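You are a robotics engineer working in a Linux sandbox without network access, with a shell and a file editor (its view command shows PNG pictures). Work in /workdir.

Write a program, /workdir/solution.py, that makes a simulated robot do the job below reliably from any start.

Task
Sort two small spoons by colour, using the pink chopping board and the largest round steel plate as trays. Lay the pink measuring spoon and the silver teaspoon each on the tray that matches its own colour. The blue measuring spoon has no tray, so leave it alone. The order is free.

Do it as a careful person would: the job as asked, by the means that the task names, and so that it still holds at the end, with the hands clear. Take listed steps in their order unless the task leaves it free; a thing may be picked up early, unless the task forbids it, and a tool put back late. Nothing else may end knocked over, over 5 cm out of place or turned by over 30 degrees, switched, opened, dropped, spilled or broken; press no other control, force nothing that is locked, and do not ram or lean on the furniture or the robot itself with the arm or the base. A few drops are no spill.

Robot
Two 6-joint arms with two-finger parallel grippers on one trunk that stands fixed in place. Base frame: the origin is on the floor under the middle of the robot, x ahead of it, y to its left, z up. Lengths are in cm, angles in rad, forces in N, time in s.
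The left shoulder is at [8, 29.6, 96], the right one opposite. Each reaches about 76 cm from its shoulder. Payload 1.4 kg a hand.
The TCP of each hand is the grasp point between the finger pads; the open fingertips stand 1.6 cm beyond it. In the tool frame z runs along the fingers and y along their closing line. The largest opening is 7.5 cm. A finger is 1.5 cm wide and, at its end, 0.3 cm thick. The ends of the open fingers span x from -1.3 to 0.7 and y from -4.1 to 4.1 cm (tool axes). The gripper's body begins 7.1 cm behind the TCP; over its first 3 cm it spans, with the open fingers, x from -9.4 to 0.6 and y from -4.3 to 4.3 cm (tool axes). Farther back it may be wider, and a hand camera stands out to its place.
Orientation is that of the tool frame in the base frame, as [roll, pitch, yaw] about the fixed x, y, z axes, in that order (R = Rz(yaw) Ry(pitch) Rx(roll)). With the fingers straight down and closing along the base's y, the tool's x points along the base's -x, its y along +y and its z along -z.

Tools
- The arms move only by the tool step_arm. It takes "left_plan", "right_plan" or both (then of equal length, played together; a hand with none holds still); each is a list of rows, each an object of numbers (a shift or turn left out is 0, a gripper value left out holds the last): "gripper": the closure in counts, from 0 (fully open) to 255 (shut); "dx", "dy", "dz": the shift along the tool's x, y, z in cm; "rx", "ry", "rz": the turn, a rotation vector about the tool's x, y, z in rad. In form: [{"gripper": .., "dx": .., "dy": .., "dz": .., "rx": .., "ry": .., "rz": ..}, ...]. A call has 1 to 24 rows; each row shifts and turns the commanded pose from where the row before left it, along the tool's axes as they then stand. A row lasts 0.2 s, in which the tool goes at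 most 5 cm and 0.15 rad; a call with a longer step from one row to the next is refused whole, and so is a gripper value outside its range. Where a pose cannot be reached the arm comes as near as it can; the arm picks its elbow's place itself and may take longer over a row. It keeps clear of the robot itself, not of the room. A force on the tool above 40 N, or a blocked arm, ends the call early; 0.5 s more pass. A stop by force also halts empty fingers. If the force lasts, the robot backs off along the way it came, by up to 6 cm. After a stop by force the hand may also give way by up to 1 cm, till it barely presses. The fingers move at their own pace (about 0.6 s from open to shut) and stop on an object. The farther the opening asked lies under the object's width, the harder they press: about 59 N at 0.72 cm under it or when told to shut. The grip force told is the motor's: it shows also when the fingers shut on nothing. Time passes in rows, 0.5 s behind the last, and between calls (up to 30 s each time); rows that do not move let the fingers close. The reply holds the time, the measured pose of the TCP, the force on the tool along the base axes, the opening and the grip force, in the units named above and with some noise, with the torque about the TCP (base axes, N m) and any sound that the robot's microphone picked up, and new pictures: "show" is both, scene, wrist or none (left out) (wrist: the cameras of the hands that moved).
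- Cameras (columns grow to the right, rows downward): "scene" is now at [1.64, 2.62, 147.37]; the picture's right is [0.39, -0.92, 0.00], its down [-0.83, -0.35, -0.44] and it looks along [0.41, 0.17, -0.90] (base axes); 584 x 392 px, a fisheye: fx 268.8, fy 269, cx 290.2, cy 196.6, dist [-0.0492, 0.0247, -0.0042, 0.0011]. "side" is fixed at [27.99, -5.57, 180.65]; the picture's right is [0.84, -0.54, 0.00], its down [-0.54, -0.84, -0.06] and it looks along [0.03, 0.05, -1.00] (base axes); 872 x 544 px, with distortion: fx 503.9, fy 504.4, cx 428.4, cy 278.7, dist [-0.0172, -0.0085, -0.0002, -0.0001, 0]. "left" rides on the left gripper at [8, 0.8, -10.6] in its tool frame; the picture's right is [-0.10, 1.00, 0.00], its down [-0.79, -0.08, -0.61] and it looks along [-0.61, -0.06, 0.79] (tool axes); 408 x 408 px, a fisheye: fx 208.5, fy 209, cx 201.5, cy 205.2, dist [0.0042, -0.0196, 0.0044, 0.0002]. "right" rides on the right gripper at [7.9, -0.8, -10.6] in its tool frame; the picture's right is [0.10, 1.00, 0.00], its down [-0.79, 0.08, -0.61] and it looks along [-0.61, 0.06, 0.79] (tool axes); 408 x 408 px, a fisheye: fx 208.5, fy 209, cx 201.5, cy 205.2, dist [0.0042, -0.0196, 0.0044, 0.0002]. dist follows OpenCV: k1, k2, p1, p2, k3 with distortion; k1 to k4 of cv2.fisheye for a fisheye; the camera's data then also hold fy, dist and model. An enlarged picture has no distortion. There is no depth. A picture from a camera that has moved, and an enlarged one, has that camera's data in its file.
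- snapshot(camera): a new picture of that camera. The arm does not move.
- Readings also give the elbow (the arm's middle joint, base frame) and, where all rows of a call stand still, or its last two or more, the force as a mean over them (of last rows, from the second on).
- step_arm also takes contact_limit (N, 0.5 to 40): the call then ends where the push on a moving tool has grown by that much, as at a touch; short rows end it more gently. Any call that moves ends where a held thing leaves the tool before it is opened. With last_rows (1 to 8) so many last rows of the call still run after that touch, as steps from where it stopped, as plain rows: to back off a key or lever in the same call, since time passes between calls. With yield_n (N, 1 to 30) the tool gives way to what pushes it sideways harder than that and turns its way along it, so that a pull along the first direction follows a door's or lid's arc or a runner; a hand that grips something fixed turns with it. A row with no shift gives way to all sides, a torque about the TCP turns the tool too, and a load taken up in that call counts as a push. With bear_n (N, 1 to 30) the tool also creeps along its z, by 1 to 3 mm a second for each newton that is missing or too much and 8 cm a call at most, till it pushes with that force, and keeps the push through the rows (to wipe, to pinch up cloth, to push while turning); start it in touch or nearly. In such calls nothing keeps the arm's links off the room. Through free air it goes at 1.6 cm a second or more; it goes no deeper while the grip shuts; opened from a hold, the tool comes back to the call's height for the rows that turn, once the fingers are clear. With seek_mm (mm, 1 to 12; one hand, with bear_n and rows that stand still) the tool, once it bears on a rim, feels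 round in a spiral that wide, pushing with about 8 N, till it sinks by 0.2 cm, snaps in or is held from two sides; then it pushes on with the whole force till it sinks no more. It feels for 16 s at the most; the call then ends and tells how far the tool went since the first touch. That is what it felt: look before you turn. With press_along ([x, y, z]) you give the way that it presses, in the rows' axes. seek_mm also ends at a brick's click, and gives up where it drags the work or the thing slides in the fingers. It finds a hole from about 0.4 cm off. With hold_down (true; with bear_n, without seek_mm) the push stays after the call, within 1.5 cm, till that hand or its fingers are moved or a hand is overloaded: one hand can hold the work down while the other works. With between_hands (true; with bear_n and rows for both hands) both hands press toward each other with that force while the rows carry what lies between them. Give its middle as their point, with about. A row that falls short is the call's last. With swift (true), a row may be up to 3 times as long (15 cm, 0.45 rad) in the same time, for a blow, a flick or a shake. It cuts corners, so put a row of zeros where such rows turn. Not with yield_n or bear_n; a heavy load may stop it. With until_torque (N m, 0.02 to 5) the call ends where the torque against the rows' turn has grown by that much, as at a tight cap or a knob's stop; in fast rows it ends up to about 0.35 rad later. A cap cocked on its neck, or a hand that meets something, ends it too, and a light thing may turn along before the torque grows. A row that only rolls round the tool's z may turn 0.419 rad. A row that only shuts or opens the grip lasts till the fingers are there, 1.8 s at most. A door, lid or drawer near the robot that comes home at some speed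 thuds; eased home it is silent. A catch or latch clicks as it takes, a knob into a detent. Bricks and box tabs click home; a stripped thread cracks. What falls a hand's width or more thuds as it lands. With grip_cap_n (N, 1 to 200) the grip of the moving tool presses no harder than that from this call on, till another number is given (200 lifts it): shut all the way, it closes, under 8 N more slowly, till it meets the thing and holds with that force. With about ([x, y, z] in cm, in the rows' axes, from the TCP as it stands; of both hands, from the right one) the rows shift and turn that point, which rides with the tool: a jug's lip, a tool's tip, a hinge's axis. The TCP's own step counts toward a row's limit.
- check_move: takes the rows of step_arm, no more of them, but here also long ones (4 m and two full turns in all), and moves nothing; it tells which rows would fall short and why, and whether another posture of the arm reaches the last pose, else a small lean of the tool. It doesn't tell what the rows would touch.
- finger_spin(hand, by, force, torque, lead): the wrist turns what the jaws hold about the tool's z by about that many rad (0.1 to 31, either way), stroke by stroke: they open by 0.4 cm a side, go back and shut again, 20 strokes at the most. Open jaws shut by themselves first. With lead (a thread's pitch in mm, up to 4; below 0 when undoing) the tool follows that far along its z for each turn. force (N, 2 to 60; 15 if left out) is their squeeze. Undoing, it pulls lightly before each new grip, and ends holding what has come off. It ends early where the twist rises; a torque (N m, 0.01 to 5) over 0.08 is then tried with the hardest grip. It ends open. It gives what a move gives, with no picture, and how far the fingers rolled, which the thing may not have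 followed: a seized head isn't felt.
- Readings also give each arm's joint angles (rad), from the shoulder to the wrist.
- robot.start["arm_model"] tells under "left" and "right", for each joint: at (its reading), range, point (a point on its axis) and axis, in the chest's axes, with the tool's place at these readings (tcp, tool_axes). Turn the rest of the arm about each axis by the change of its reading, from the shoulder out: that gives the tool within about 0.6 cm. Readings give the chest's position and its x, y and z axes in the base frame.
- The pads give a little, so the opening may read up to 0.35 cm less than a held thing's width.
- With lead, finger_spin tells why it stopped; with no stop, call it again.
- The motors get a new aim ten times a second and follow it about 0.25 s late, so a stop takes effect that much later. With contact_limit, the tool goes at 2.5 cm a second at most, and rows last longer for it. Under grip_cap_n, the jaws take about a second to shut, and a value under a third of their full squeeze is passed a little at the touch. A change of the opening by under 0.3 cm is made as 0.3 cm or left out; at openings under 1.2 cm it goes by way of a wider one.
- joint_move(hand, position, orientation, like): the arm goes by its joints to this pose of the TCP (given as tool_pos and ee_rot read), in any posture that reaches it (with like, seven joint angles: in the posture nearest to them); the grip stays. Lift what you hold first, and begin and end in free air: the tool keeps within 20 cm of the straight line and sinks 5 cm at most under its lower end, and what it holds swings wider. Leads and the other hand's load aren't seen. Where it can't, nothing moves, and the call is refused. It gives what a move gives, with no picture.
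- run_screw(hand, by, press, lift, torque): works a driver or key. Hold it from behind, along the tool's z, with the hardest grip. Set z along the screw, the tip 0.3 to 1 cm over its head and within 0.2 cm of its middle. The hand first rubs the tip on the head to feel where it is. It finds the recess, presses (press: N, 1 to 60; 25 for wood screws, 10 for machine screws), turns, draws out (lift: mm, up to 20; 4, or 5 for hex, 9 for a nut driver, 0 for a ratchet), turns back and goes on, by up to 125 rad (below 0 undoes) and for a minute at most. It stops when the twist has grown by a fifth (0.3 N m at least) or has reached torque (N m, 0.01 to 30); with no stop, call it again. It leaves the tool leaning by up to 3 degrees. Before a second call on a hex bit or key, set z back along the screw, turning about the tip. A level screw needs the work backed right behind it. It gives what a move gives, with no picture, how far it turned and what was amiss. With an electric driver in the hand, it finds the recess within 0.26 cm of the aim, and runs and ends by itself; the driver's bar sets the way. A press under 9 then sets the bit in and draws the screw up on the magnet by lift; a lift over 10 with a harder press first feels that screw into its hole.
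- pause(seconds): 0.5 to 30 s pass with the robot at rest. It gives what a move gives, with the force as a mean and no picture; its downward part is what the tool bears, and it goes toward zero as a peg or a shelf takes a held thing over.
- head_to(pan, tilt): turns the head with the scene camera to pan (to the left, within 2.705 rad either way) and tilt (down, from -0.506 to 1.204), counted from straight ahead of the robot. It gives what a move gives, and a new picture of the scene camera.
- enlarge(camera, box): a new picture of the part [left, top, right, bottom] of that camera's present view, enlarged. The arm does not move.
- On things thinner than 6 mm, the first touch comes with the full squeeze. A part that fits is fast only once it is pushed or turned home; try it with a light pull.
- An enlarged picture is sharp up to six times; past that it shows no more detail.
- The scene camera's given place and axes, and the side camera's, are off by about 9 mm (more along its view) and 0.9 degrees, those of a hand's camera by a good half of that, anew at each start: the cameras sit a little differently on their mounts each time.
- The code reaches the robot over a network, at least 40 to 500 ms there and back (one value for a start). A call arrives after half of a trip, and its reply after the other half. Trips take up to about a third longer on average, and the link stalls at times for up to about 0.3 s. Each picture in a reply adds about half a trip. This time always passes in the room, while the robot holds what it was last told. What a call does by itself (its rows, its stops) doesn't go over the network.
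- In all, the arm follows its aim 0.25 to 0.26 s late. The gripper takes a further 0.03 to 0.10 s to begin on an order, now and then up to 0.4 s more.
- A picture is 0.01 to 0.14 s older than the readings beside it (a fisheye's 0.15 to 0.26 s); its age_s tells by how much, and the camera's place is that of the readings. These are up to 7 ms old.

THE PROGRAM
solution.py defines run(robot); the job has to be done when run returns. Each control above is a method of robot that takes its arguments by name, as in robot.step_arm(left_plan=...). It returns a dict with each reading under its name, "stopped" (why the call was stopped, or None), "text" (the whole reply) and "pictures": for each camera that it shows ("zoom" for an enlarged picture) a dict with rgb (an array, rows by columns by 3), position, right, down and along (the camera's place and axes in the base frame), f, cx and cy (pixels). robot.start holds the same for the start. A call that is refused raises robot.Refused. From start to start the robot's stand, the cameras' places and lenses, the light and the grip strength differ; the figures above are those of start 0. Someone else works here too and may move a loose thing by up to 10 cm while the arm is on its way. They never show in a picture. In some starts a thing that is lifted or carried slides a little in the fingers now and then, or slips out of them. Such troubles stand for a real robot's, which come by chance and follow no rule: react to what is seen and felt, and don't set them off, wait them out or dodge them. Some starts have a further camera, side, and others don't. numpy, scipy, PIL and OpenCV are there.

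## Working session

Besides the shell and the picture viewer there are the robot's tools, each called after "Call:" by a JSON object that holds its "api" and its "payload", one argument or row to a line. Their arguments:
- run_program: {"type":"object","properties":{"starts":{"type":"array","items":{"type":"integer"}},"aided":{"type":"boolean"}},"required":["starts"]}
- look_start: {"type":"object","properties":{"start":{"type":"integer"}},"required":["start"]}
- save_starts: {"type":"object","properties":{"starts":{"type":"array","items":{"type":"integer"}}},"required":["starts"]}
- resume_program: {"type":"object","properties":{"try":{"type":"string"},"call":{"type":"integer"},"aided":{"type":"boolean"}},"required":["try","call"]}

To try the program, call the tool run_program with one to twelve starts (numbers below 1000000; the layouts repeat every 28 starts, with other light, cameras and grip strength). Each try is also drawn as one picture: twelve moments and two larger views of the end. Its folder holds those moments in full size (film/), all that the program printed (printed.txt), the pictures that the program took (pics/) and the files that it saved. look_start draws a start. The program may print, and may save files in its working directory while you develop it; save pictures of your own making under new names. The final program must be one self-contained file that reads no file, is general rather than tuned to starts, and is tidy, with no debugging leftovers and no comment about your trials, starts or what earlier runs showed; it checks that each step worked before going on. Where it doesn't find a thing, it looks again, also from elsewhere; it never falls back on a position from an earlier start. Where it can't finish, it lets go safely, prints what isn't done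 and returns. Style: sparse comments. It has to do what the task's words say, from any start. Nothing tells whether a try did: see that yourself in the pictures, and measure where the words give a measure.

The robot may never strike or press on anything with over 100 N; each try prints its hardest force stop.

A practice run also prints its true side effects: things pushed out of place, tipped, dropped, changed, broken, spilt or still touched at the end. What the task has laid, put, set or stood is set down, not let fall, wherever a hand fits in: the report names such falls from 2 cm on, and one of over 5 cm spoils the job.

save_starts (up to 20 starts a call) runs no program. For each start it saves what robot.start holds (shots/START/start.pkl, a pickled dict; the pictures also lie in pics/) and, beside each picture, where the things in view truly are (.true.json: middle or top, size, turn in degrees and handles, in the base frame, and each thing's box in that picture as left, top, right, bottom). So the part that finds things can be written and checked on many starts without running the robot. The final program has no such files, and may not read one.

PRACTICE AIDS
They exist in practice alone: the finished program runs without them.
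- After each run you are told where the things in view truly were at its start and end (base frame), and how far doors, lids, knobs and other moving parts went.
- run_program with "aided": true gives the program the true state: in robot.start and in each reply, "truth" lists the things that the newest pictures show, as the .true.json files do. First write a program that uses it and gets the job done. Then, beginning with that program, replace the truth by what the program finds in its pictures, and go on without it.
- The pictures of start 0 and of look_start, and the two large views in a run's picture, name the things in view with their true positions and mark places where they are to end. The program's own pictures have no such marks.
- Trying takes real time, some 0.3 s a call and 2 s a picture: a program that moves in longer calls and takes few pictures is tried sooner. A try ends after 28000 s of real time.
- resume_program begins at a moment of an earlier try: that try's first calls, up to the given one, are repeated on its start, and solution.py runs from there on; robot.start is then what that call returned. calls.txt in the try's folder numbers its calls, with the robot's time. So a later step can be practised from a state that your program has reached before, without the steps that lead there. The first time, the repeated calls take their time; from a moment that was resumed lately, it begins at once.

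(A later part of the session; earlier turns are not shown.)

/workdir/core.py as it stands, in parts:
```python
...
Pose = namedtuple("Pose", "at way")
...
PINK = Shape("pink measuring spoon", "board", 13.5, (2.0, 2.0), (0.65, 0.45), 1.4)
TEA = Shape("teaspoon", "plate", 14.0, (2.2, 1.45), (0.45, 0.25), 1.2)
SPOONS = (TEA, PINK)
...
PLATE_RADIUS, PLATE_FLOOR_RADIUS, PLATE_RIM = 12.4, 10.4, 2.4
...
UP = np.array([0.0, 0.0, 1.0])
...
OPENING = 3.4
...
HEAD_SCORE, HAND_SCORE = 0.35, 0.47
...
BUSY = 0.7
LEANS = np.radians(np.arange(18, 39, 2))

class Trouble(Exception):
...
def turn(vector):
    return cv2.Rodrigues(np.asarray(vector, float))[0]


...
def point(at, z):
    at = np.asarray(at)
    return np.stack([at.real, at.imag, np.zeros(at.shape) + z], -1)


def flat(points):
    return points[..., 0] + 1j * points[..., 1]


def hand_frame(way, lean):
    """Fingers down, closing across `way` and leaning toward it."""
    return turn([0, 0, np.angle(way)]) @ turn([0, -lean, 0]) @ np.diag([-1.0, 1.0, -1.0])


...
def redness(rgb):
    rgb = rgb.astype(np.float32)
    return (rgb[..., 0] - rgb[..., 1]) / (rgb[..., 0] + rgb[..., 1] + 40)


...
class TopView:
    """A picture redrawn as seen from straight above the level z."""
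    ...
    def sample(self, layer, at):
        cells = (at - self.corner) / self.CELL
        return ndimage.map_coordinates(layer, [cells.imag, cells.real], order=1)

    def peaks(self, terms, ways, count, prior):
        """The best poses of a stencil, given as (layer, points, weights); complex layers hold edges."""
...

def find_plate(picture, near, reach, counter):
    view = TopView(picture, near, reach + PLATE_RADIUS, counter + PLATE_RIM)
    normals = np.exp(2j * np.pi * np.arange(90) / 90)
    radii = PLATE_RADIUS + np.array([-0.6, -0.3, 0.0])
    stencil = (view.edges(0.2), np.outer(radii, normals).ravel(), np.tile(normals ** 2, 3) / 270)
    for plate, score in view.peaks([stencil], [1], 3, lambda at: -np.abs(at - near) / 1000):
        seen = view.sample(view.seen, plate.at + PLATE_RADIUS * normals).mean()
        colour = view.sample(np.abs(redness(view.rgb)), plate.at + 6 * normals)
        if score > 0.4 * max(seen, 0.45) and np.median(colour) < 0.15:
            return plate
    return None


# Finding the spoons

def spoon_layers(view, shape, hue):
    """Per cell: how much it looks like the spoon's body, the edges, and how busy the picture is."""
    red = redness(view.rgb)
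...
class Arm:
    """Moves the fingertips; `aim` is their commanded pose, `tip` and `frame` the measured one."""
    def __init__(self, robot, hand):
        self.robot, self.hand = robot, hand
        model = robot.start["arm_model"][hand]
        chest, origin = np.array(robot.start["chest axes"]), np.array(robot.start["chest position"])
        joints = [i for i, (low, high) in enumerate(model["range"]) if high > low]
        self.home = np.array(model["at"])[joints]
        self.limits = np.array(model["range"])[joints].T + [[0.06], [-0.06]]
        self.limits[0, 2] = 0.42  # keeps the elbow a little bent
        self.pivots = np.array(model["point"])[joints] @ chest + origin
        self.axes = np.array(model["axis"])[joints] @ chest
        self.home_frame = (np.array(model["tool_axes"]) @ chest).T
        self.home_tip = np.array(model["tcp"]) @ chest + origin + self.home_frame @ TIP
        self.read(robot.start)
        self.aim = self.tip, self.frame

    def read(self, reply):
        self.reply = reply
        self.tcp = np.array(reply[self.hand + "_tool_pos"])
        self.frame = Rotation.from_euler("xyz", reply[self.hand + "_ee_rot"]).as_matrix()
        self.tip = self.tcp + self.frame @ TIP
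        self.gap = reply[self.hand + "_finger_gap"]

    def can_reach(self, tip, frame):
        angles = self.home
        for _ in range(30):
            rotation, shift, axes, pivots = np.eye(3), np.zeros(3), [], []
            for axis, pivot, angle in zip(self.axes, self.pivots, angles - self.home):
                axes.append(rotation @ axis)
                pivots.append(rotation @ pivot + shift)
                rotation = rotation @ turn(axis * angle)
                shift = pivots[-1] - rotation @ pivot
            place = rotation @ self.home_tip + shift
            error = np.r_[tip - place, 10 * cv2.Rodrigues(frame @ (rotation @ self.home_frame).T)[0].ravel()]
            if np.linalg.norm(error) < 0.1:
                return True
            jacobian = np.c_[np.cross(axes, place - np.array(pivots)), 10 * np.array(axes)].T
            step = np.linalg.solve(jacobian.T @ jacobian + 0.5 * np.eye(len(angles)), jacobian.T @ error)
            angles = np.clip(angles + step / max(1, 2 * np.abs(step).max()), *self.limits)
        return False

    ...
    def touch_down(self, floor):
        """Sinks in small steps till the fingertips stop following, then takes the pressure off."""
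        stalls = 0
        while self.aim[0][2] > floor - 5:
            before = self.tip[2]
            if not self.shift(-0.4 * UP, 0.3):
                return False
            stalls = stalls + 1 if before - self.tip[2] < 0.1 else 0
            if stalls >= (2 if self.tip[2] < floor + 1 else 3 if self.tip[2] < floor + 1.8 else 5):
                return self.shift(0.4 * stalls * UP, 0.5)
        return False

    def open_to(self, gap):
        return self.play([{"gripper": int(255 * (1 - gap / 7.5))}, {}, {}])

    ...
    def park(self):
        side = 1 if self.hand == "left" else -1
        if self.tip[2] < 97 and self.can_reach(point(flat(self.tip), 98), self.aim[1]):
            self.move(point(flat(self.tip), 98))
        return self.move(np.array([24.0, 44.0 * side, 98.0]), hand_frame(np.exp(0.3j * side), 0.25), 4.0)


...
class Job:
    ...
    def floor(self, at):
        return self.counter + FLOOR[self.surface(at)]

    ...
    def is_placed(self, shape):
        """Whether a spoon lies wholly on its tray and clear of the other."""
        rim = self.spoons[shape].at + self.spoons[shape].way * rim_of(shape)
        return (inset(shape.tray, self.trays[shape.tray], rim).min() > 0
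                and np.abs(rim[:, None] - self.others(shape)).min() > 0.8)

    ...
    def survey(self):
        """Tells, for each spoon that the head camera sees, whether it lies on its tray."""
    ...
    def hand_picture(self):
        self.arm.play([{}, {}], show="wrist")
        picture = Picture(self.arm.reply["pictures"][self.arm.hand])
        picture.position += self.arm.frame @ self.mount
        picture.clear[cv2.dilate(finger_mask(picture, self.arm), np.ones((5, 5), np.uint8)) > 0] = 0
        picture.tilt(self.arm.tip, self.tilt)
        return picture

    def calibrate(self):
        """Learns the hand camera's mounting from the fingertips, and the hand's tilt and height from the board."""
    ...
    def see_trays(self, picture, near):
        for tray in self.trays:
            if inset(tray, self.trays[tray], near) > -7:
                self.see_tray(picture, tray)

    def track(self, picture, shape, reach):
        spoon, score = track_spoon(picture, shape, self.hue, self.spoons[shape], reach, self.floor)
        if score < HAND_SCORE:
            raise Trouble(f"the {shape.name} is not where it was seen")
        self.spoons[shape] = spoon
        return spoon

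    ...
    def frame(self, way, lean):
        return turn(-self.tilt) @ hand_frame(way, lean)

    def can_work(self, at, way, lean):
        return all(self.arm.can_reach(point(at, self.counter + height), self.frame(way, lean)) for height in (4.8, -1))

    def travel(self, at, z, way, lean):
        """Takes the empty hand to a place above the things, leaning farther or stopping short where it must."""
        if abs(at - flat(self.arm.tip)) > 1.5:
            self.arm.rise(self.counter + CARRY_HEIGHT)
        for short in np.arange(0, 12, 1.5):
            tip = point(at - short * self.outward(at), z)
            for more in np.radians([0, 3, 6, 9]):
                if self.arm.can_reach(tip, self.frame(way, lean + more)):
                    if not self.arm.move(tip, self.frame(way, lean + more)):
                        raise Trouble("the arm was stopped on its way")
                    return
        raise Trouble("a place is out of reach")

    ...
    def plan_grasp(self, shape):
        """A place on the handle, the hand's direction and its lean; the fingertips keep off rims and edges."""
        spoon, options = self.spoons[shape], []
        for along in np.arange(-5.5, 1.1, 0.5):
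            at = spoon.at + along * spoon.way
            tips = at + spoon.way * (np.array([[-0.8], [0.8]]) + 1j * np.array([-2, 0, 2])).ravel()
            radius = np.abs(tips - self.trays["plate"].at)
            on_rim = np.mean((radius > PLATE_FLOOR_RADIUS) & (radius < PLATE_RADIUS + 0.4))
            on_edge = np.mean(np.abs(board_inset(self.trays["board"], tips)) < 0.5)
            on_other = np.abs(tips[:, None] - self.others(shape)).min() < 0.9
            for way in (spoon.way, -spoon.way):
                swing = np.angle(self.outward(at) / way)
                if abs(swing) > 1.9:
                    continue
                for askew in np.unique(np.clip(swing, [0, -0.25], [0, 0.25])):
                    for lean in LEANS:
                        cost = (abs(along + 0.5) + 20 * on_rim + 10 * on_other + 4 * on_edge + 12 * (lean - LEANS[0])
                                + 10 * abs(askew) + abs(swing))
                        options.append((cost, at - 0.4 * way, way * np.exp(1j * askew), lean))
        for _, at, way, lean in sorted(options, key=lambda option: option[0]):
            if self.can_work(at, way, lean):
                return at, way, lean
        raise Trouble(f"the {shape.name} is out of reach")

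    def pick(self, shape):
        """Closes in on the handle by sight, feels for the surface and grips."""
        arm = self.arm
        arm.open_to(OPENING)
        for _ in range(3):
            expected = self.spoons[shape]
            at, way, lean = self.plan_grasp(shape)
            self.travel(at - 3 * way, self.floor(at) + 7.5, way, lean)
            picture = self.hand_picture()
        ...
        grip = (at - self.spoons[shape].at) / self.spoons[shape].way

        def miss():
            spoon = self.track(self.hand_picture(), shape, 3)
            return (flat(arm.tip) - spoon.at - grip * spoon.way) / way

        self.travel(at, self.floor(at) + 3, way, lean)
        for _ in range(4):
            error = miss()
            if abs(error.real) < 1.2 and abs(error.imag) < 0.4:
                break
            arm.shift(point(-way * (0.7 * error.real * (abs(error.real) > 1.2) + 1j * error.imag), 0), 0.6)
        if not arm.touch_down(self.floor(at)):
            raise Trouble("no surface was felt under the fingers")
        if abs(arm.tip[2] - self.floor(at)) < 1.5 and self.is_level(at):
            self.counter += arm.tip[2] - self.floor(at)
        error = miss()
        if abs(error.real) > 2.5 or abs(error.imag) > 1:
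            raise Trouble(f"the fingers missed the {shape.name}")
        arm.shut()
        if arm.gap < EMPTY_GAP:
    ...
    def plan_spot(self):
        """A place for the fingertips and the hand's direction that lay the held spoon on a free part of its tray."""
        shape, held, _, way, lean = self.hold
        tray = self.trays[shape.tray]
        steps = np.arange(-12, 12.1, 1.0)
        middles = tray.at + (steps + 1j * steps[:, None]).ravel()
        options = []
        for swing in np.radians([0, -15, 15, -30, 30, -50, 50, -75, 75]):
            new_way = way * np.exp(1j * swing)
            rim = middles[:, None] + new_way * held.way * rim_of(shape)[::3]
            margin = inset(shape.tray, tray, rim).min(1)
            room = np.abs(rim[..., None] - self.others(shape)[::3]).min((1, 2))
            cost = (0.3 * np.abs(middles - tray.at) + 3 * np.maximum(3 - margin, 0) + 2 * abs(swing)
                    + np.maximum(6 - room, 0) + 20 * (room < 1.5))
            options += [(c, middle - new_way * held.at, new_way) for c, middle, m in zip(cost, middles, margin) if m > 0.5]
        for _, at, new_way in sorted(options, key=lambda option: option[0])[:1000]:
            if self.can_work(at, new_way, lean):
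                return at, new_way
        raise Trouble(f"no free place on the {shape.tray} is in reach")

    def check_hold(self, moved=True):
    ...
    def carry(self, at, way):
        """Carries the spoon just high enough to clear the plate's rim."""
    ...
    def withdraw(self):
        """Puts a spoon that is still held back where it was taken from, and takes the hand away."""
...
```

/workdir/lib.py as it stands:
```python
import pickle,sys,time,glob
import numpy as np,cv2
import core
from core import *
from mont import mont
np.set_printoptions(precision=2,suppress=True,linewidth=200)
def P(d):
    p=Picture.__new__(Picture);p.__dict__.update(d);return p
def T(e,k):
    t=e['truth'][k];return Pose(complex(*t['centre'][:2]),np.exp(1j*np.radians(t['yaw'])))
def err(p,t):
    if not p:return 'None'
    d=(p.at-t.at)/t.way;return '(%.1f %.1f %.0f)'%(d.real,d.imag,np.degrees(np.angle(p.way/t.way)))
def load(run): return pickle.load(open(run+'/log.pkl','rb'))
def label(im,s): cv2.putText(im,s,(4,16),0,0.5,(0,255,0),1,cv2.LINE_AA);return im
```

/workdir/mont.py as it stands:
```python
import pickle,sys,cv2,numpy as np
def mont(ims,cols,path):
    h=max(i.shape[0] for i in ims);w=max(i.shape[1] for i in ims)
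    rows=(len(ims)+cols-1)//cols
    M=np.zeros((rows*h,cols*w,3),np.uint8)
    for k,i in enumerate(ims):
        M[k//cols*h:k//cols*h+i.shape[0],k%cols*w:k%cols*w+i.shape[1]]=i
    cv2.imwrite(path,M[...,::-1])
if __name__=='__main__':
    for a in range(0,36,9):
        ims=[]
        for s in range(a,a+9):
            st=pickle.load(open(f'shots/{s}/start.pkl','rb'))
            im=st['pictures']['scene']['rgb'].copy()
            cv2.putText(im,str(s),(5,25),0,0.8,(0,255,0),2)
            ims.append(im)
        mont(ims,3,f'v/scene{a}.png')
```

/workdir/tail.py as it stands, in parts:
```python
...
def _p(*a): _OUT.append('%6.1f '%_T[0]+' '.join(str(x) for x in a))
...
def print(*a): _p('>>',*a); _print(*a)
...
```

View /workdir/v/a.png

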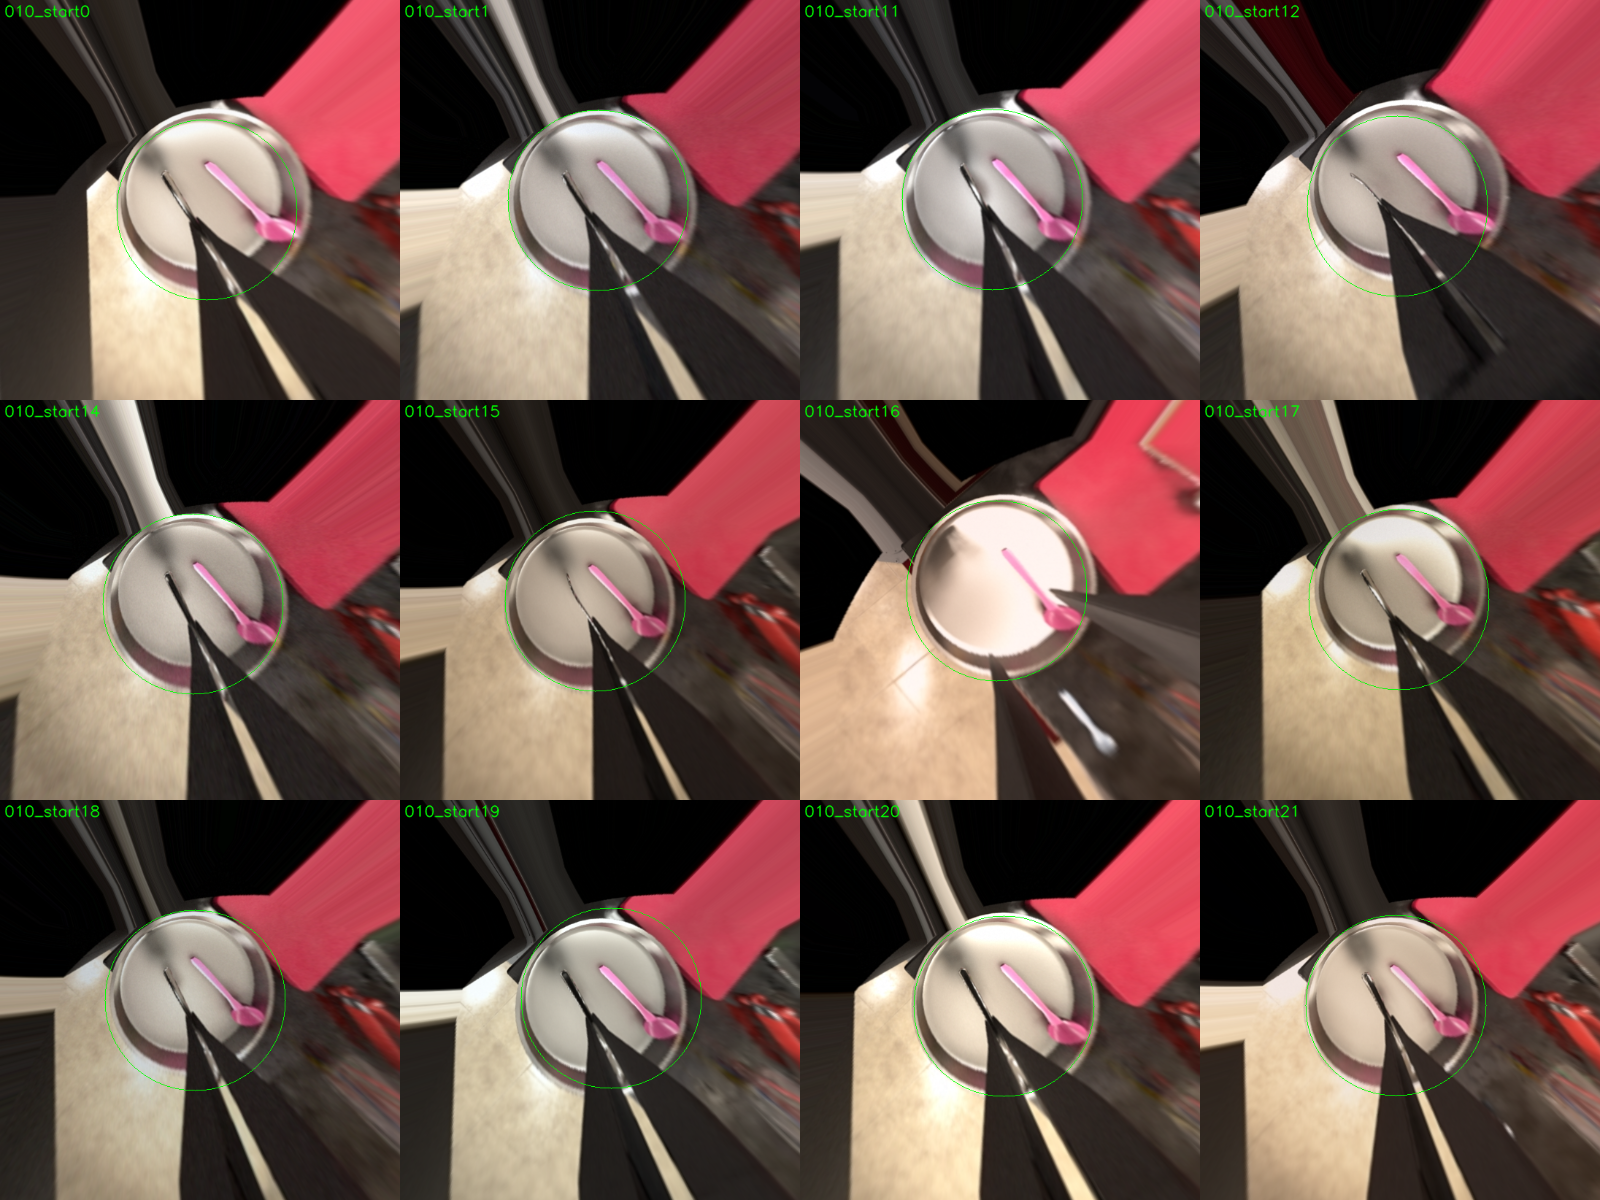

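```bash
cd /workdir && awk '$1>=23 && $1<=43 || $1>=60 && $1<=81 || $1>=97 && $1<=113 || $1>=131 && $1<=157' runs/010_start21/trace.txt | cut -c1-150
```

```text
  23.4    #12 l 2 [55.4  17.87 84.47] F [-7.2, 1.7, -1.0] gap 3.43 0.1  
  23.4 board~ (59.5 16.1 136) err(0.2 -0.1 -179) 0.3s
  23.4 track tea (57.4 13.7 -44) 0.82 err(0.4 -0.2 1) 0.5s
  23.4 PLAN_GRASP teaspoon
  23.4   plan (56.8+14.3j) -44.0 [18.] 0.0s
  24.8    #13 l 2 [56.76 14.59 80.12] F [-11.1, 3.6, -0.7] gap 3.43 0.0  
  25.9       TRUTH tea [62.2, 15.6, 77.9] -38.0 13 [76.9, 79.0]
  25.9    #14 l 2 [56.76 14.57 80.13] F [-7.3, 2.1, 0.9] gap 3.43 0.0  
  25.9 track tea (62.4 15.4 -34) 0.75 err(0.3 -0.0 4) 0.1s
  27.9    #15 l 8 [59.6  15.26 80.07] F [-2.7, -0.1, 0.1] gap 3.43 0.1  [('left hand out of reach, approached as far as the arm can', "row 6 (row 6: t
  29.0    #16 l 2 [59.6  15.27 80.06] F [-1.5, 0.1, 0.2] gap 3.43 0.0  
  29.0 track tea (62.5 15.6 -34) 0.75 err(0.2 0.2 4) 0.1s
  30.2    #17 l 4 [59.77 15.75 80.05] F [-1.9, -0.1, 0.5] gap 3.43 0.2  [('left hand out of reach, approached as far as the arm can', "row 2 (row 2: t
  31.3    #18 l 2 [59.78 15.75 80.05] F [-1.5, 0.3, 1.2] gap 3.43 0.0  
  31.3 track tea (62.5 15.6 -35) 0.72 err(0.2 0.1 3) 0.1s
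  32.6    #19 l 3 [59.88 16.23 79.96] F [-0.5, -1.2, 1.1] gap 3.43 0.0  [('left hand out of reach, approached as far as the arm can', "row 2 (row 2: t
  33.7    #20 l 2 [59.88 16.24 79.96] F [-1.2, -0.4, 2.1] gap 3.43 0.1  
  33.7 track tea (62.5 15.4 -36) 0.76 err(0.3 0.0 2) 0.1s
  34.7    #21 l 3 [59.88 16.24 79.96] F [-0.7, 0.3, 1.2] gap 3.43 0.0  [('left hand out of reach, approached as far as the arm can', "row 1 (row 1: th
  35.8    #22 l 2 [59.85 16.26 79.72] F [-0.6, 0.3, 2.5] gap 3.43 0.1  
  36.8    #23 l 2 [59.97 16.29 79.53] F [0.2, -0.6, 1.0] gap 3.43 0.1  
  37.9    #24 l 2 [59.48 16.38 77.46] F [5.7, -1.7, -1.0] gap 3.43 0.2  
  38.9    #25 l 2 [59.48 16.36 77.38] F [2.7, -1.3, -0.3] gap 3.43 0.1  
  40.0    #26 l 2 [59.47 16.36 77.34] F [-1.8, 0.7, 0.0] gap 3.43 0.0  
  41.1    #27 l 2 [59.73 16.33 78.22] F [-7.6, 1.5, 1.0] gap 3.43 0.0  
  42.2    #28 l 2 [59.76 16.29 78.26] F [-2.8, -0.2, -0.6] gap 3.43 0.1  
  42.2 track tea (62.4 15.4 -35) 0.77 err(0.3 -0.0 3) 0.1s
  42.2 >> Looking again: the fingers missed the teaspoon.
  42.2 WITHDRAW
  60.6    #36 l 2 [59.84 19.42 84.09] F [-8.2, 2.2, -1.8] gap 3.43 0.1  
  60.6 board~ (59.7 16.0 135) err(0.4 -0.0 180) 0.2s
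  60.6 track tea (62.6 15.0 -36) 0.76 err(0.6 -0.2 2) 0.2s
  60.6 PLAN_GRASP teaspoon
  60.6   plan (61.8+15.6j) -36.0 [24.] 0.0s
  62.1    #37 l 2 [61.86 15.83 79.69] F [-13.2, 2.1, -0.1] gap 3.43 0.0  
  63.2    #38 l 2 [61.89 15.8  79.73] F [-6.7, 1.6, 0.0] gap 3.43 0.1  
  63.2 track tea (62.5 15.1 -36) 0.78 err(0.5 -0.3 2) 0.2s
  64.5    #39 l 2 [61.89 15.79 79.27] F [4.5, -0.3, 0.0] gap 3.43 0.1  
  65.5    #40 l 2 [61.87 15.73 78.99] F [-0.8, 1.5, 0.8] gap 3.43 0.0  
  66.6    #41 l 2 [61.86 15.7  78.37] F [7.2, -1.0, 1.8] gap 3.43 0.1  
  67.7    #42 l 2 [61.86 15.68 78.14] F [-4.1, 1.4, 0.4] gap 3.43 0.1  
  68.7    #43 l 2 [61.99 15.65 77.95] F [1.2, 0.0, 1.7] gap 3.43 0.0  
  69.7    #44 l 2 [61.97 15.63 77.38] F [6.4, -1.1, 2.1] gap 3.43 0.1  
  70.8    #45 l 2 [61.98 15.65 77.35] F [1.0, -1.5, 3.2] gap 3.43 0.0  
  71.8    #46 l 2 [61.96 15.63 77.32] F [-7.0, 2.4, 4.4] gap 3.43 0.1  
  72.9    #47 l 2 [61.96 15.69 77.36] F [-10.4, 1.8, 1.2] gap 3.43 0.1  
  73.9    #48 l 2 [61.97 15.68 77.38] F [-8.0, 2.2, 0.6] gap 3.43 0.0  
  73.9 track tea (62.2 15.5 -35) 0.81 err(0.1 -0.1 3) 0.2s
  77.2    #49 l 7 [62.18 15.72 77.39] F [4.6, 0.0, 2.5] gap 0.49 32.7  
  77.2 PLACE
  77.2 PLAN_SPOT
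  77.2   plan (32.9-3.9j) -51.0 [] 0.0s
  77.2 CARRY
  78.7    #50 l 4 [61.84 15.8  80.2 ] F [-10.3, 2.0, -0.1] gap 0.49 33.2  
  80.5    #51 l 1 [61.97 15.77 81.05] F [-0.6, -0.4, -1.4] gap 0.0 0.1 stopped in row 1 (left hand): the held thing left the tool; the commanded pose 
  80.5 >> Looking again: the teaspoon slipped out of the fingers.
  80.5 WITHDRAW
  97.8    #58 l 2 [59.76 20.56 85.02] F [-9.1, 0.8, -1.7] gap 3.4 0.1  
  97.8 board~ (59.2 15.8 135) err(0.2 -0.5 180) 0.2s
  97.8 track tea (61.6 16.6 -46) 0.81 err(0.1 -0.1 1) 0.2s
  97.8 PLAN_GRASP teaspoon
  97.8   plan (60.9+17.2j) -46.0 [22.] 0.0s
  99.5    #59 l 2 [61.07 17.17 80.46] F [4.6, -1.1, 0.1] gap 3.4 0.0  
 100.5    #60 l 2 [61.06 17.19 80.42] F [0.6, 0.9, 0.9] gap 3.4 0.0  
 100.5 track tea (61.6 16.5 -46) 0.79 err(0.1 -0.2 1) 0.1s
 101.9    #61 l 2 [60.94 17.26 79.61] F [7.9, -0.9, 0.2] gap 3.4 0.1  
 103.0    #62 l 2 [60.69 17.23 78.59] F [12.4, -2.8, -1.1] gap 3.4 0.1  
 104.2    #63 l 2 [60.38 17.29 77.76] F [13.5, -2.0, -1.3] gap 3.4 0.0  
 105.2    #64 l 2 [60.45 17.38 77.49] F [7.8, -0.6, -0.9] gap 3.4 0.0  
 106.3    #65 l 2 [60.49 17.34 77.47] F [13.9, -2.4, -1.0] gap 3.4 0.2  
 107.3    #66 l 2 [60.49 17.38 77.39] F [-2.8, 0.9, 2.1] gap 3.4 0.0  
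 108.4    #67 l 2 [60.5  17.37 77.77] F [-5.1, 1.0, -1.7] gap 3.4 0.0  
 109.4    #68 l 2 [60.51 17.37 77.79] F [-2.9, 0.3, -1.1] gap 3.4 0.0  
 109.4 track tea (61.4 16.8 -45) 0.79 err(-0.2 -0.0 2) 0.1s
 112.7    #69 l 7 [60.82 17.34 78.64] F [-7.4, 2.1, 0.4] gap 0.06 0.1  
 112.7 >> Looking again: the fingers shut on nothing.
 112.7 WITHDRAW
 131.5    #77 l 2 [59.67 20.52 85.38] F [-7.4, 1.8, -0.8] gap 3.45 0.0  
 131.5 board~ (58.8 15.6 135) err(0.1 -0.9 180) 0.2s
 131.5 track tea (61.4 16.8 -46) 0.81 err(-0.2 -0.1 1) 0.2s
 131.5 PLAN_GRASP teaspoon
 131.5   plan (60.8+17.4j) -46.0 [22.] 0.0s
 133.0    #78 l 2 [60.58 17.76 80.63] F [1.8, 0.3, 0.5] gap 3.45 0.1  
 134.1    #79 l 2 [60.56 17.74 80.61] F [-3.5, 1.6, -0.4] gap 3.45 0.0  
 134.1 track tea (61.4 16.7 -46) 0.80 err(-0.2 -0.1 1) 0.2s
 135.3    #80 l 2 [60.71 17.68 80.47] F [0.4, 0.1, 0.9] gap 3.45 0.2  
 136.4    #81 l 2 [60.89 17.64 80.29] F [1.3, -0.3, 1.6] gap 3.45 0.0  
 137.4    #82 l 2 [60.68 17.67 79.45] F [1.9, 1.6, 1.0] gap 3.45 0.0  
 138.5    #83 l 2 [60.54 17.68 78.64] F [7.4, -0.6, 1.3] gap 3.45 0.0  
 139.5    #84 l 2 [60.61 17.66 78.49] F [0.1, 0.2, 0.4] gap 3.45 0.1  
 140.6    #85 l 2 [60.71 17.62 78.2 ] F [11.1, -1.3, -0.8] gap 3.45 0.0  
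 141.7    #86 l 2 [60.6  17.71 77.62] F [8.9, -0.4, -0.3] gap 3.45 0.0  
 142.7    #87 l 2 [60.66 17.67 77.4 ] F [4.3, -0.3, 1.7] gap 3.44 0.0  
 143.8    #88 l 2 [60.67 17.67 77.38] F [8.3, -1.0, 3.5] gap 3.44 0.1  
 144.9    #89 l 2 [60.67 17.63 77.37] F [8.2, -0.8, 4.4] gap 3.43 0.1  
 145.9    #90 l 2 [60.66 17.68 77.4 ] F [-2.6, 0.6, 1.2] gap 3.44 0.0  
 147.0    #91 l 2 [60.66 17.68 77.41] F [-2.3, 0.4, 0.4] gap 3.44 0.0  
 147.0 track tea (61.5 16.6 -46) 0.79 err(0.0 -0.2 1) 0.2s
 150.4    #92 l 7 [60.69 17.73 77.43] F [7.2, -0.8, 1.4] gap 0.58 31.4  
 150.4 PLACE
 150.4 PLAN_SPOT
 150.4   plan (33.3-1.8j) -61.0 [] 0.0s
 150.4 CARRY
 152.0    #93 l 4 [60.71 17.77 80.69] F [2.6, -0.1, -0.7] gap 0.58 31.3  
 153.0    #94 l 2 [58.84 16.76 79.5 ] F [10.5, -2.2, -0.4] gap 0.58 31.1  
 154.3    #95 l 3 [55.5  14.34 80.48] F [11.1, -1.8, -0.8] gap 0.58 31.2  
 156.2    #96 l 3 [52.3  12.09 80.68] F [0.1, 0.7, 0.3] gap 0.07 0.0 stopped in row 3 (left hand): the held thing left the tool; the commanded pose is
 156.2 >> Looking again: the teaspoon slipped out of the fingers.
 156.2 WITHDRAW
```

```bash
cd /workdir && ls runs/010_start21; head -c 1500 runs/010_start21/calls.txt; echo; cat > an27.py <<'E'
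from lib import *
class R: pass
r=R();r.start=pickle.load(open('shots/21/start.pkl','rb'))
a=Arm(r,'left')
print(a.limits,a.home)
def ik(self,tip,frame):
        angles = self.home
        for _ in range(60):
            rotation, shift, axes, pivots = np.eye(3), np.zeros(3), [], []
            for axis, pivot, angle in zip(self.axes, self.pivots, angles - self.home):
                axes.append(rotation @ axis)
                pivots.append(rotation @ pivot + shift)
                rotation = rotation @ turn(axis * angle)
                shift = pivots[-1] - rotation @ pivot
            place = rotation @ self.home_tip + shift
            error = np.r_[tip - place, 10 * cv2.Rodrigues(frame @ (rotation @ self.home_frame).T)[0].ravel()]
            if np.linalg.norm(error) < 0.02: break
            jacobian = np.c_[np.cross(axes, place - np.array(pivots)), 10 * np.array(axes)].T
            step = np.linalg.solve(jacobian.T @ jacobian + 0.5 * np.eye(len(angles)), jacobian.T @ error)
            angles = np.clip(angles + step / max(1, 2 * np.abs(step).max()), *self.limits)
        return angles,np.linalg.norm(error)
a.limits[0,2]=0.0
tilt=np.radians([2.15,-0.63,0])
for at,yaw,lean in [(61.8+15.6j,-36,24),(60.9+17.2j,-46,22),(60.8+17.4j,-46,22),(59.88+16.24j,-44,18),(56.8+14.3j,-44,18),(60.9+17.2j,-46,26),(60.9+17.2j,-46,30),(66+20j,-46,36),(66+20j,-46,42)]:
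    for z in (80.5,77.3,75):
        print(at,yaw,lean,z,*ik(a,point(at,z),turn(-tilt)@hand_frame(np.exp(1j*np.radians(yaw)),np.radians(lean))))
E
python an27.py
```

```text
calls.txt
film
film.png
log.pkl
pics
printed.txt
solution.py
trace.txt
1 1.0 s step_arm
2 3.5 s step_arm
3 5.7 s step_arm
4 7.2 s head_to
5 7.8 s enlarge
6 14.4 s step_arm
7 17.4 s step_arm
8 18.4 s step_arm
9 19.6 s step_arm
10 21.1 s step_arm
11 22.3 s step_arm
12 23.4 s step_arm
13 24.8 s step_arm
14 25.9 s step_arm
15 27.9 s step_arm
16 29.0 s step_arm
17 30.2 s step_arm
18 31.3 s step_arm
19 32.6 s step_arm
20 33.7 s step_arm
21 34.7 s step_arm
22 35.8 s step_arm
23 36.8 s step_arm
24 37.9 s step_arm
25 38.9 s step_arm
26 40.0 s step_arm
27 41.1 s step_arm
28 42.2 s step_arm
29 43.5 s step_arm
30 44.8 s step_arm
31 47.8 s step_arm
32 49.0 s head_to
33 49.6 s enlarge
34 55.7 s step_arm
35 59.6 s step_arm
36 60.6 s step_arm
37 62.1 s step_arm
38 63.2 s step_arm
39 64.5 s step_arm
40 65.5 s step_arm
41 66.6 s step_arm
42 67.7 s step_arm
43 68.7 s step_arm
44 69.7 s step_arm
45 70.8 s step_arm
46 71.8 s step_arm
47 72.9 s step_arm
48 73.9 s step_arm
49 77.2 s step_arm
50 78.7 s step_arm
51 80.5 s step_arm
52 81.4 s step_arm
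53 84.8 s step_arm
54 85.9 s head_to
55 86.4 s enlarge
56 93.0 s step_arm
57 96.7 s step_arm
58 97.8 s step_arm
59 99.5 s step_arm
60 100.5 s step_arm
61 101.9 s step_arm
62 103.0 s step_arm
63 104.2 s step_arm
64 105.2 s step_arm
65 106.3 s step_arm
66 107.3 s step_arm
67 108.4 s step_arm
68 109.4 s step_arm
69 112.7 s step_arm
70 114.2 s step_arm
71 115.4 s step_arm
72 118.5 s step_arm
73 119.6 s head_to
74 120.1 s enlarge
75 126.7 s step_arm
76 130.5 s step_arm
77 131.5 s step_arm
78 133.0 s step_arm
79 134.1 s step_arm
8
[[-2.52 -1.48  0.42 -1.48  0.09 -2.  ]
 [ 2.96  2.    2.99  1.48  3.05  2.  ]] [0.5  0.21 1.51 1.41 1.56 0.51]
(61.8+15.6j) -36 24 80.5 [ 0.22  1.26  0.48  1.02  1.37 -0.36] 0.012843183896604875
(61.8+15.6j) -36 24 77.3 [ 0.22  1.25  0.62  0.88  1.37 -0.36] 0.018074185492256686
(61.8+15.6j) -36 24 75 [ 0.22  1.27  0.66  0.81  1.37 -0.36] 0.016869677267563343
(60.9+17.2j) -46 22 80.5 [ 0.19  1.27  0.44  1.11  1.32 -0.56] 0.010018076386437624
(60.9+17.2j) -46 22 77.3 [ 0.19  1.26  0.59  0.97  1.32 -0.56] 0.0063092243230075075
(60.9+17.2j) -46 22 75 [ 0.19  1.28  0.65  0.9   1.32 -0.56] 0.004093627540005248
(60.8+17.4j) -46 22 80.5 [ 0.19  1.25  0.49  1.08  1.32 -0.56] 0.01540292052783806
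(60.8+17.4j) -46 22 77.3 [ 0.19  1.25  0.62  0.96  1.32 -0.56] 0.004922599707212385
(60.8+17.4j) -46 22 75 [ 0.19  1.26  0.68  0.88  1.32 -0.56] 0.019677119188675544
(59.88+16.24j) -44 18 80.5 [ 0.23  1.37  0.24  1.25  1.37 -0.5 ] 0.14937701723880042
(59.88+16.24j) -44 18 77.3 [ 0.23  1.35  0.41  1.12  1.37 -0.51] 0.015719982755564795
(59.88+16.24j) -44 18 75 [ 0.23  1.34  0.5   1.02  1.37 -0.51] 0.014318664425802775
(56.8+14.3j) -44 18 80.5 [ 0.28  1.08  0.81  0.97  1.39 -0.46] 0.0028602941898197122
(56.8+14.3j) -44 18 77.3 [ 0.28  1.11  0.89  0.87  1.39 -0.46] 0.002190092597815918
(56.8+14.3j) -44 18 75 [ 0.28  1.14  0.92  0.8   1.39 -0.46] 0.0022371010859698432
(60.9+17.2j) -46 26 80.5 [ 0.18  1.11  0.77  0.88  1.28 -0.56] 0.008813962724060227
(60.9+17.2j) -46 26 77.3 [ 0.18  1.14  0.84  0.78  1.28 -0.56] 0.0064929556358435695
(60.9+17.2j) -46 26 75 [ 0.18  1.17  0.87  0.72  1.28 -0.56] 0.0060273265161663375
(60.9+17.2j) -46 30 80.5 [ 0.17  1.03  0.96  0.72  1.23 -0.55] 0.00305515356488353
(60.9+17.2j) -46 30 77.3 [ 0.17  1.06  1.01  0.63  1.23 -0.55] 0.0027106051843114325
(60.9+17.2j) -46 30 75 [ 0.17  1.1   1.04  0.57  1.23 -0.55] 0.0038485141483906894
(66+20j) -46 36 80.5 [ 0.08  1.24  0.56  0.83  1.14 -0.6 ] 0.012433132853820297
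(66+20j) -46 36 77.3 [ 0.08  1.26  0.65  0.72  1.14 -0.6 ] 0.006528662199573424
(66+20j) -46 36 75 [ 0.08  1.29  0.69  0.66  1.14 -0.6 ] 0.005927373586567203
(66+20j) -46 42 80.5 [ 0.06  1.1   0.9   0.56  1.07 -0.57] 0.014329823409102714
(66+20j) -46 42 77.3 [ 0.06  1.14  0.94  0.47  1.07 -0.57] 0.018270436072702453
(66+20j) -46 42 75 [ 0.06  1.18  0.95  0.42  1.07 -0.57] 0.001651921560750295
```

```bash
cd /workdir && cp core.py core_v2.py && python - <<'E'
s=open('core.py').read()
def rep(a,b):
    global s
    assert s.count(a)==1,(s.count(a),a)
    s=s.replace(a,b)
a=s.index('def find_plate(');b=s.index('# Finding the spoons')
s=s[:a]+'''def find_plate(picture, near, reach, counter):
    """The circle of the rim; seen from close by, its size is allowed for an error in the camera's height."""
    view = TopView(picture, near, reach + PLATE_RADIUS + 1, counter + PLATE_RIM)
    edges, colour, foot = view.edges(0.2), np.abs(redness(view.rgb)), flat(picture.position)
    normals = np.exp(2j * np.pi * np.arange(90) / 90)
    fits = []
    for scale in 1 + np.arange(-1.2, 1.3, 0.4) / (picture.position[2] - counter - PLATE_RIM):
        radii = scale * PLATE_RADIUS + np.array([-0.6, -0.3, 0.0])
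        stencil = (edges, np.outer(radii, normals).ravel(), np.tile(normals ** 2, 3) / 270)
        for plate, score in view.peaks([stencil], [1], 3, lambda at: -np.abs(at - near) / 1000):
            seen = view.sample(view.seen, plate.at + radii[-1] * normals).mean()
            if score > 0.4 * max(seen, 0.45) and np.median(view.sample(colour, plate.at + 6 * normals)) < 0.15:
                fits.append((score - abs(scale - 1) / 4, Pose(foot + (plate.at - foot) / scale, 1)))
    return max(fits, key=lambda fit: fit[0])[1] if fits else None


'''+s[b:]
rep('''        self.limits[0, 2] = 0.42  # keeps the elbow a little bent
''','''        self.limits[0, 2] = LEAST_BEND
''')
rep('''    def can_reach(self, tip, frame):
        angles = self.home
''','''    def bend(self, tip, frame):
        """The elbow's angle at a pose, or 0 if it is out of reach."""
        angles = self.home
''')
rep('''            if np.linalg.norm(error) < 0.1:
                return True
''','''            if np.linalg.norm(error) < 0.1:
                return angles[2]
''')
rep('''*self.limits)
        return False
''','''*self.limits)
        return 0.0
''')
rep("self.can_reach(point(flat(self.tip), 98)","self.bend(point(flat(self.tip), 98)")
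rep("LEANS = np.radians","LEAST_BEND, EASY_BEND = 0.45, 0.8\nLEANS = np.radians")
rep('''    def can_work(self, at, way, lean):
        return all(self.arm.can_reach(point(at, self.counter + height), self.frame(way, lean)) for height in (4.8, -1))
''','''    def choose(self, options):
        """The cheapest (cost, at, way, lean) in reach; a stretched arm moves unsteadily and costs extra."""
        best, least = None, np.inf
        for cost, at, way, lean in sorted(options, key=lambda option: option[0])[:1500]:
            if cost >= least:
                break
            bend = min(self.arm.bend(point(at, self.counter + z), self.frame(way, lean)) for z in (4.5, -1))
            cost += 15 * max(EASY_BEND - bend, 0)
            if bend and cost < least:
                best, least = (at, way, lean), cost
        return best
''')
rep("if self.arm.can_reach(tip, self.frame(way, lean + more)):","if self.arm.bend(tip, self.frame(way, lean + more)):")
rep('''        for _, at, way, lean in sorted(options, key=lambda option: option[0]):
            if self.can_work(at, way, lean):
                return at, way, lean
        raise Trouble(f"the {shape.name} is out of reach")
''','''        grasp = self.choose(options)
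        if not grasp:
            raise Trouble(f"the {shape.name} is out of reach")
        return grasp
''')
rep('''            options += [(c, middle - new_way * held.at, new_way) for c, middle, m in zip(cost, middles, margin) if m > 0.5]
        for _, at, new_way in sorted(options, key=lambda option: option[0])[:1000]:
            if self.can_work(at, new_way, lean):
                return at, new_way
        raise Trouble(f"no free place on the {shape.tray} is in reach")
''','''            options += [(cost[i], middles[i] - new_way * held.at, new_way, lean) for i in np.flatnonzero(margin > 0.5)]
        spot = self.choose(options)
        if not spot:
            raise Trouble(f"no free place on the {shape.tray} is in reach")
        return spot[:2]
''')
rep('''                return self.shift(0.4 * stalls * UP, 0.5)
''','''                contact = self.tip[2]
                eased = self.shift(0.4 * stalls * UP, 0.5)
                return eased and (self.tip[2] < contact + 0.2 or self.shift((contact - self.tip[2] - 0.2) * UP, 0.3))
''')
a=s.index('    def pick(self, shape):');b=s.index('        if not arm.touch_down(self.floor(at)):')
s=s[:a]+'''    def approach(self, shape):
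        """Comes down over the handle in stages, planning anew wherever the spoon is not as last seen."""
        low = False
        for _ in range(8):
            expected = self.spoons[shape]
            at, way, lean = self.plan_grasp(shape)
            self.travel(at - (0 if low else 3) * way, self.floor(at) + (3 if low else 7.5), way, lean)
            picture = self.hand_picture()
            if not low:
                self.see_trays(picture, at)
            spoon = self.track(picture, shape, 9)
            if low and abs(spoon.at - expected.at) < 2 and abs(spoon.way - expected.way) < 0.15:
                return at, way, lean, (at - expected.at) / expected.way
            low = abs(spoon.at - expected.at) < 4
        raise Trouble(f"the {shape.name} did not stay in place")

    def pick(self, shape):
        """Closes in on the handle by sight, feels for the surface and grips."""
        def miss():
            return (flat(arm.tip) - self.spoons[shape].at - grip * self.spoons[shape].way) / way

        arm = self.arm
        arm.open_to(OPENING)
        at, way, lean, grip = self.approach(shape)
        for _ in range(4):
            error = miss()
            if abs(error.real) < 1.2 and abs(error.imag) < 0.4:
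                break
            if not arm.shift(point(-way * (0.7 * error.real * (abs(error.real) > 1.2) + 1j * error.imag), 0), 0.6):
                raise Trouble("the arm was stopped on its way")
            self.track(self.hand_picture(), shape, 3)
'''+s[b:]
rep('''        error = miss()
        if abs(error.real) > 2.5 or abs(error.imag) > 1:
''','''        self.track(self.hand_picture(), shape, 3)
        if abs(miss().real) > 2.5 or abs(miss().imag) > 1:
''')
open('core.py','w').write(s)
E
cat > an28.py <<'E'
from lib import *
R=[]
for run in sorted(glob.glob('runs/010_*')):
    L=[e for e in load(run) if e['kind']=='plate']
    for e in L:
        p=P(e['pic']);t=T(e,'plate');t0=time.time();o=find_plate(p,e['near'],e['reach'],e['floor'])
        kind='head' if p.position[2]>120 else 'low' if p.position[2]<87.5 else 'hand'
        R.append((kind,abs(o.at-t.at) if o else -1,abs(e['out'][0]-t.at) if e['out'] else -1,time.time()-t0))
        if not o or abs(o.at-t.at)>2.2:print(run[5:],e['t'],kind,o and np.round(o.at-t.at,1),np.round(p.position,0))
for k in('head','hand','low'):
    v=np.array([r[1:] for r in R if r[0]==k]);print(k,len(v),(v[:,:2]<0).sum(0),np.percentile(v[:,0],[50,90,100]),np.percentile(v[:,1],[50,90,100]),v[:,2].max())
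E
python an28.py
```

```text
010_start12 98.8 hand (1.2+2.4j) [29. 11. 90.]
010_start19 6.8 head (-2.2-0.4j) [  3.   1. 148.]
010_start19 57.0 head (-2.3-0.2j) [  3.   1. 148.]
head 106 [0 0] [0.78 1.72 2.27] [0.82 1.54 1.89] 0.4448833465576172
hand 53 [ 0 12] [0.92 1.66 2.72] [0.85 2.77 3.17] 0.08878016471862793
low 10 [0 6] [1.25 1.74 2.17] [-1.    0.97  1.49] 0.08401632308959961
```

```bash
cd /workdir && python - <<'E'
s=open('core.py').read()
s=s.replace('''    for scale in 1 + np.arange(-1.2, 1.3, 0.4) / (picture.position[2] - counter - PLATE_RIM):
''','''    for error in np.arange(-1.2, 1.3, 0.4):
        scale = 1 + error / (picture.position[2] - counter - PLATE_RIM)
''').replace("score - abs(scale - 1) / 4","score - 0.03 * abs(error)")
open('core.py','w').write(s)
E
python an28.py
cat > tail_drop.py <<'E'

_RNG=np.random.default_rng(int(_tm.time()*1000)%100000)
def _truth(shape):
    t=_TH['pink' if shape is PINK else 'tea'];return Pose(complex(*t['centre'][:2]),np.exp(1j*np.radians(t['yaw'])))
def _bad(p,t):
    d=(p.at-t.at)/t.way;return abs(d.real)>4 or abs(d.imag)>3 or abs(np.angle(p.way/t.way))>0.2
_TS=track_spoon
def track_spoon(pic,shape,*a):
    o=_TS(pic,shape,*a);t=_truth(shape)
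    if o[1]<HAND_SCORE or _bad(o[0],t):
        _p('ORACLE track');return t,1
    return o
def _survey(s):
    try: placed=s.survey()
    except Trouble as t: print(t);placed={}
    for sh in SPOONS:
        if sh not in placed or _bad(s.spoons[sh],_truth(sh)):
            _p('ORACLE survey',sh.name);s.spoons[sh]=_truth(sh)
def _drops(s,shape,n):
    for i in range(n):
        try:
            s.withdraw();_survey(s)
            if s.hue is None:s.calibrate()
            s.pick(shape)
            plate,board=s.trays['plate'],s.trays['board']
            u=(board.at-plate.at)/abs(board.at-plate.at)
            for _ in range(50):
                at=plate.at+_RNG.uniform(5,16)*u*np.exp(1j*_RNG.uniform(-0.25,0.25) if shape is TEA else 1j*_RNG.uniform(-0.7,0.1))
                way=np.exp(1j*np.radians(_RNG.uniform(-70,-40)))
                if s.arm.bend(point(at,s.counter+4.5),s.frame(way,s.hold.lean)):break
            s.carry(at,way)
            _p('DROP',shape.name,np.round(at-plate.at,1))
            s.hold=None;s.spoons[shape]=Pose(at,way)
            s.arm.open_to(2.0)
        except Trouble as t: print('trouble',t)
    for i in range(3):
        try:
            s.withdraw();_survey(s)
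            if i and s.is_placed(shape):break
            s.pick(shape);s.place()
        except Trouble as t: print('trouble',t)
def _sort(s):
    Arm(s.robot,'right').park()
    _drops(s,TEA,4);_drops(s,PINK,2)
    s.withdraw();_survey(s)
    return []
Job.sort=_sort
E
cat core.py tail.py tail_drop.py > solution.py && python -c "import solution"
```

```text
010_start12 98.8 hand (1.2+2.4j) [29. 11. 90.]
head 106 [0 0] [0.81 1.55 2.  ] [0.82 1.54 1.89] 0.4560356140136719
hand 53 [ 0 12] [0.83 1.65 2.72] [0.85 2.77 3.17] 0.08473825454711914
low 10 [0 6] [1.25 1.74 2.17] [-1.    0.97  1.49] 0.0869133472442627
```

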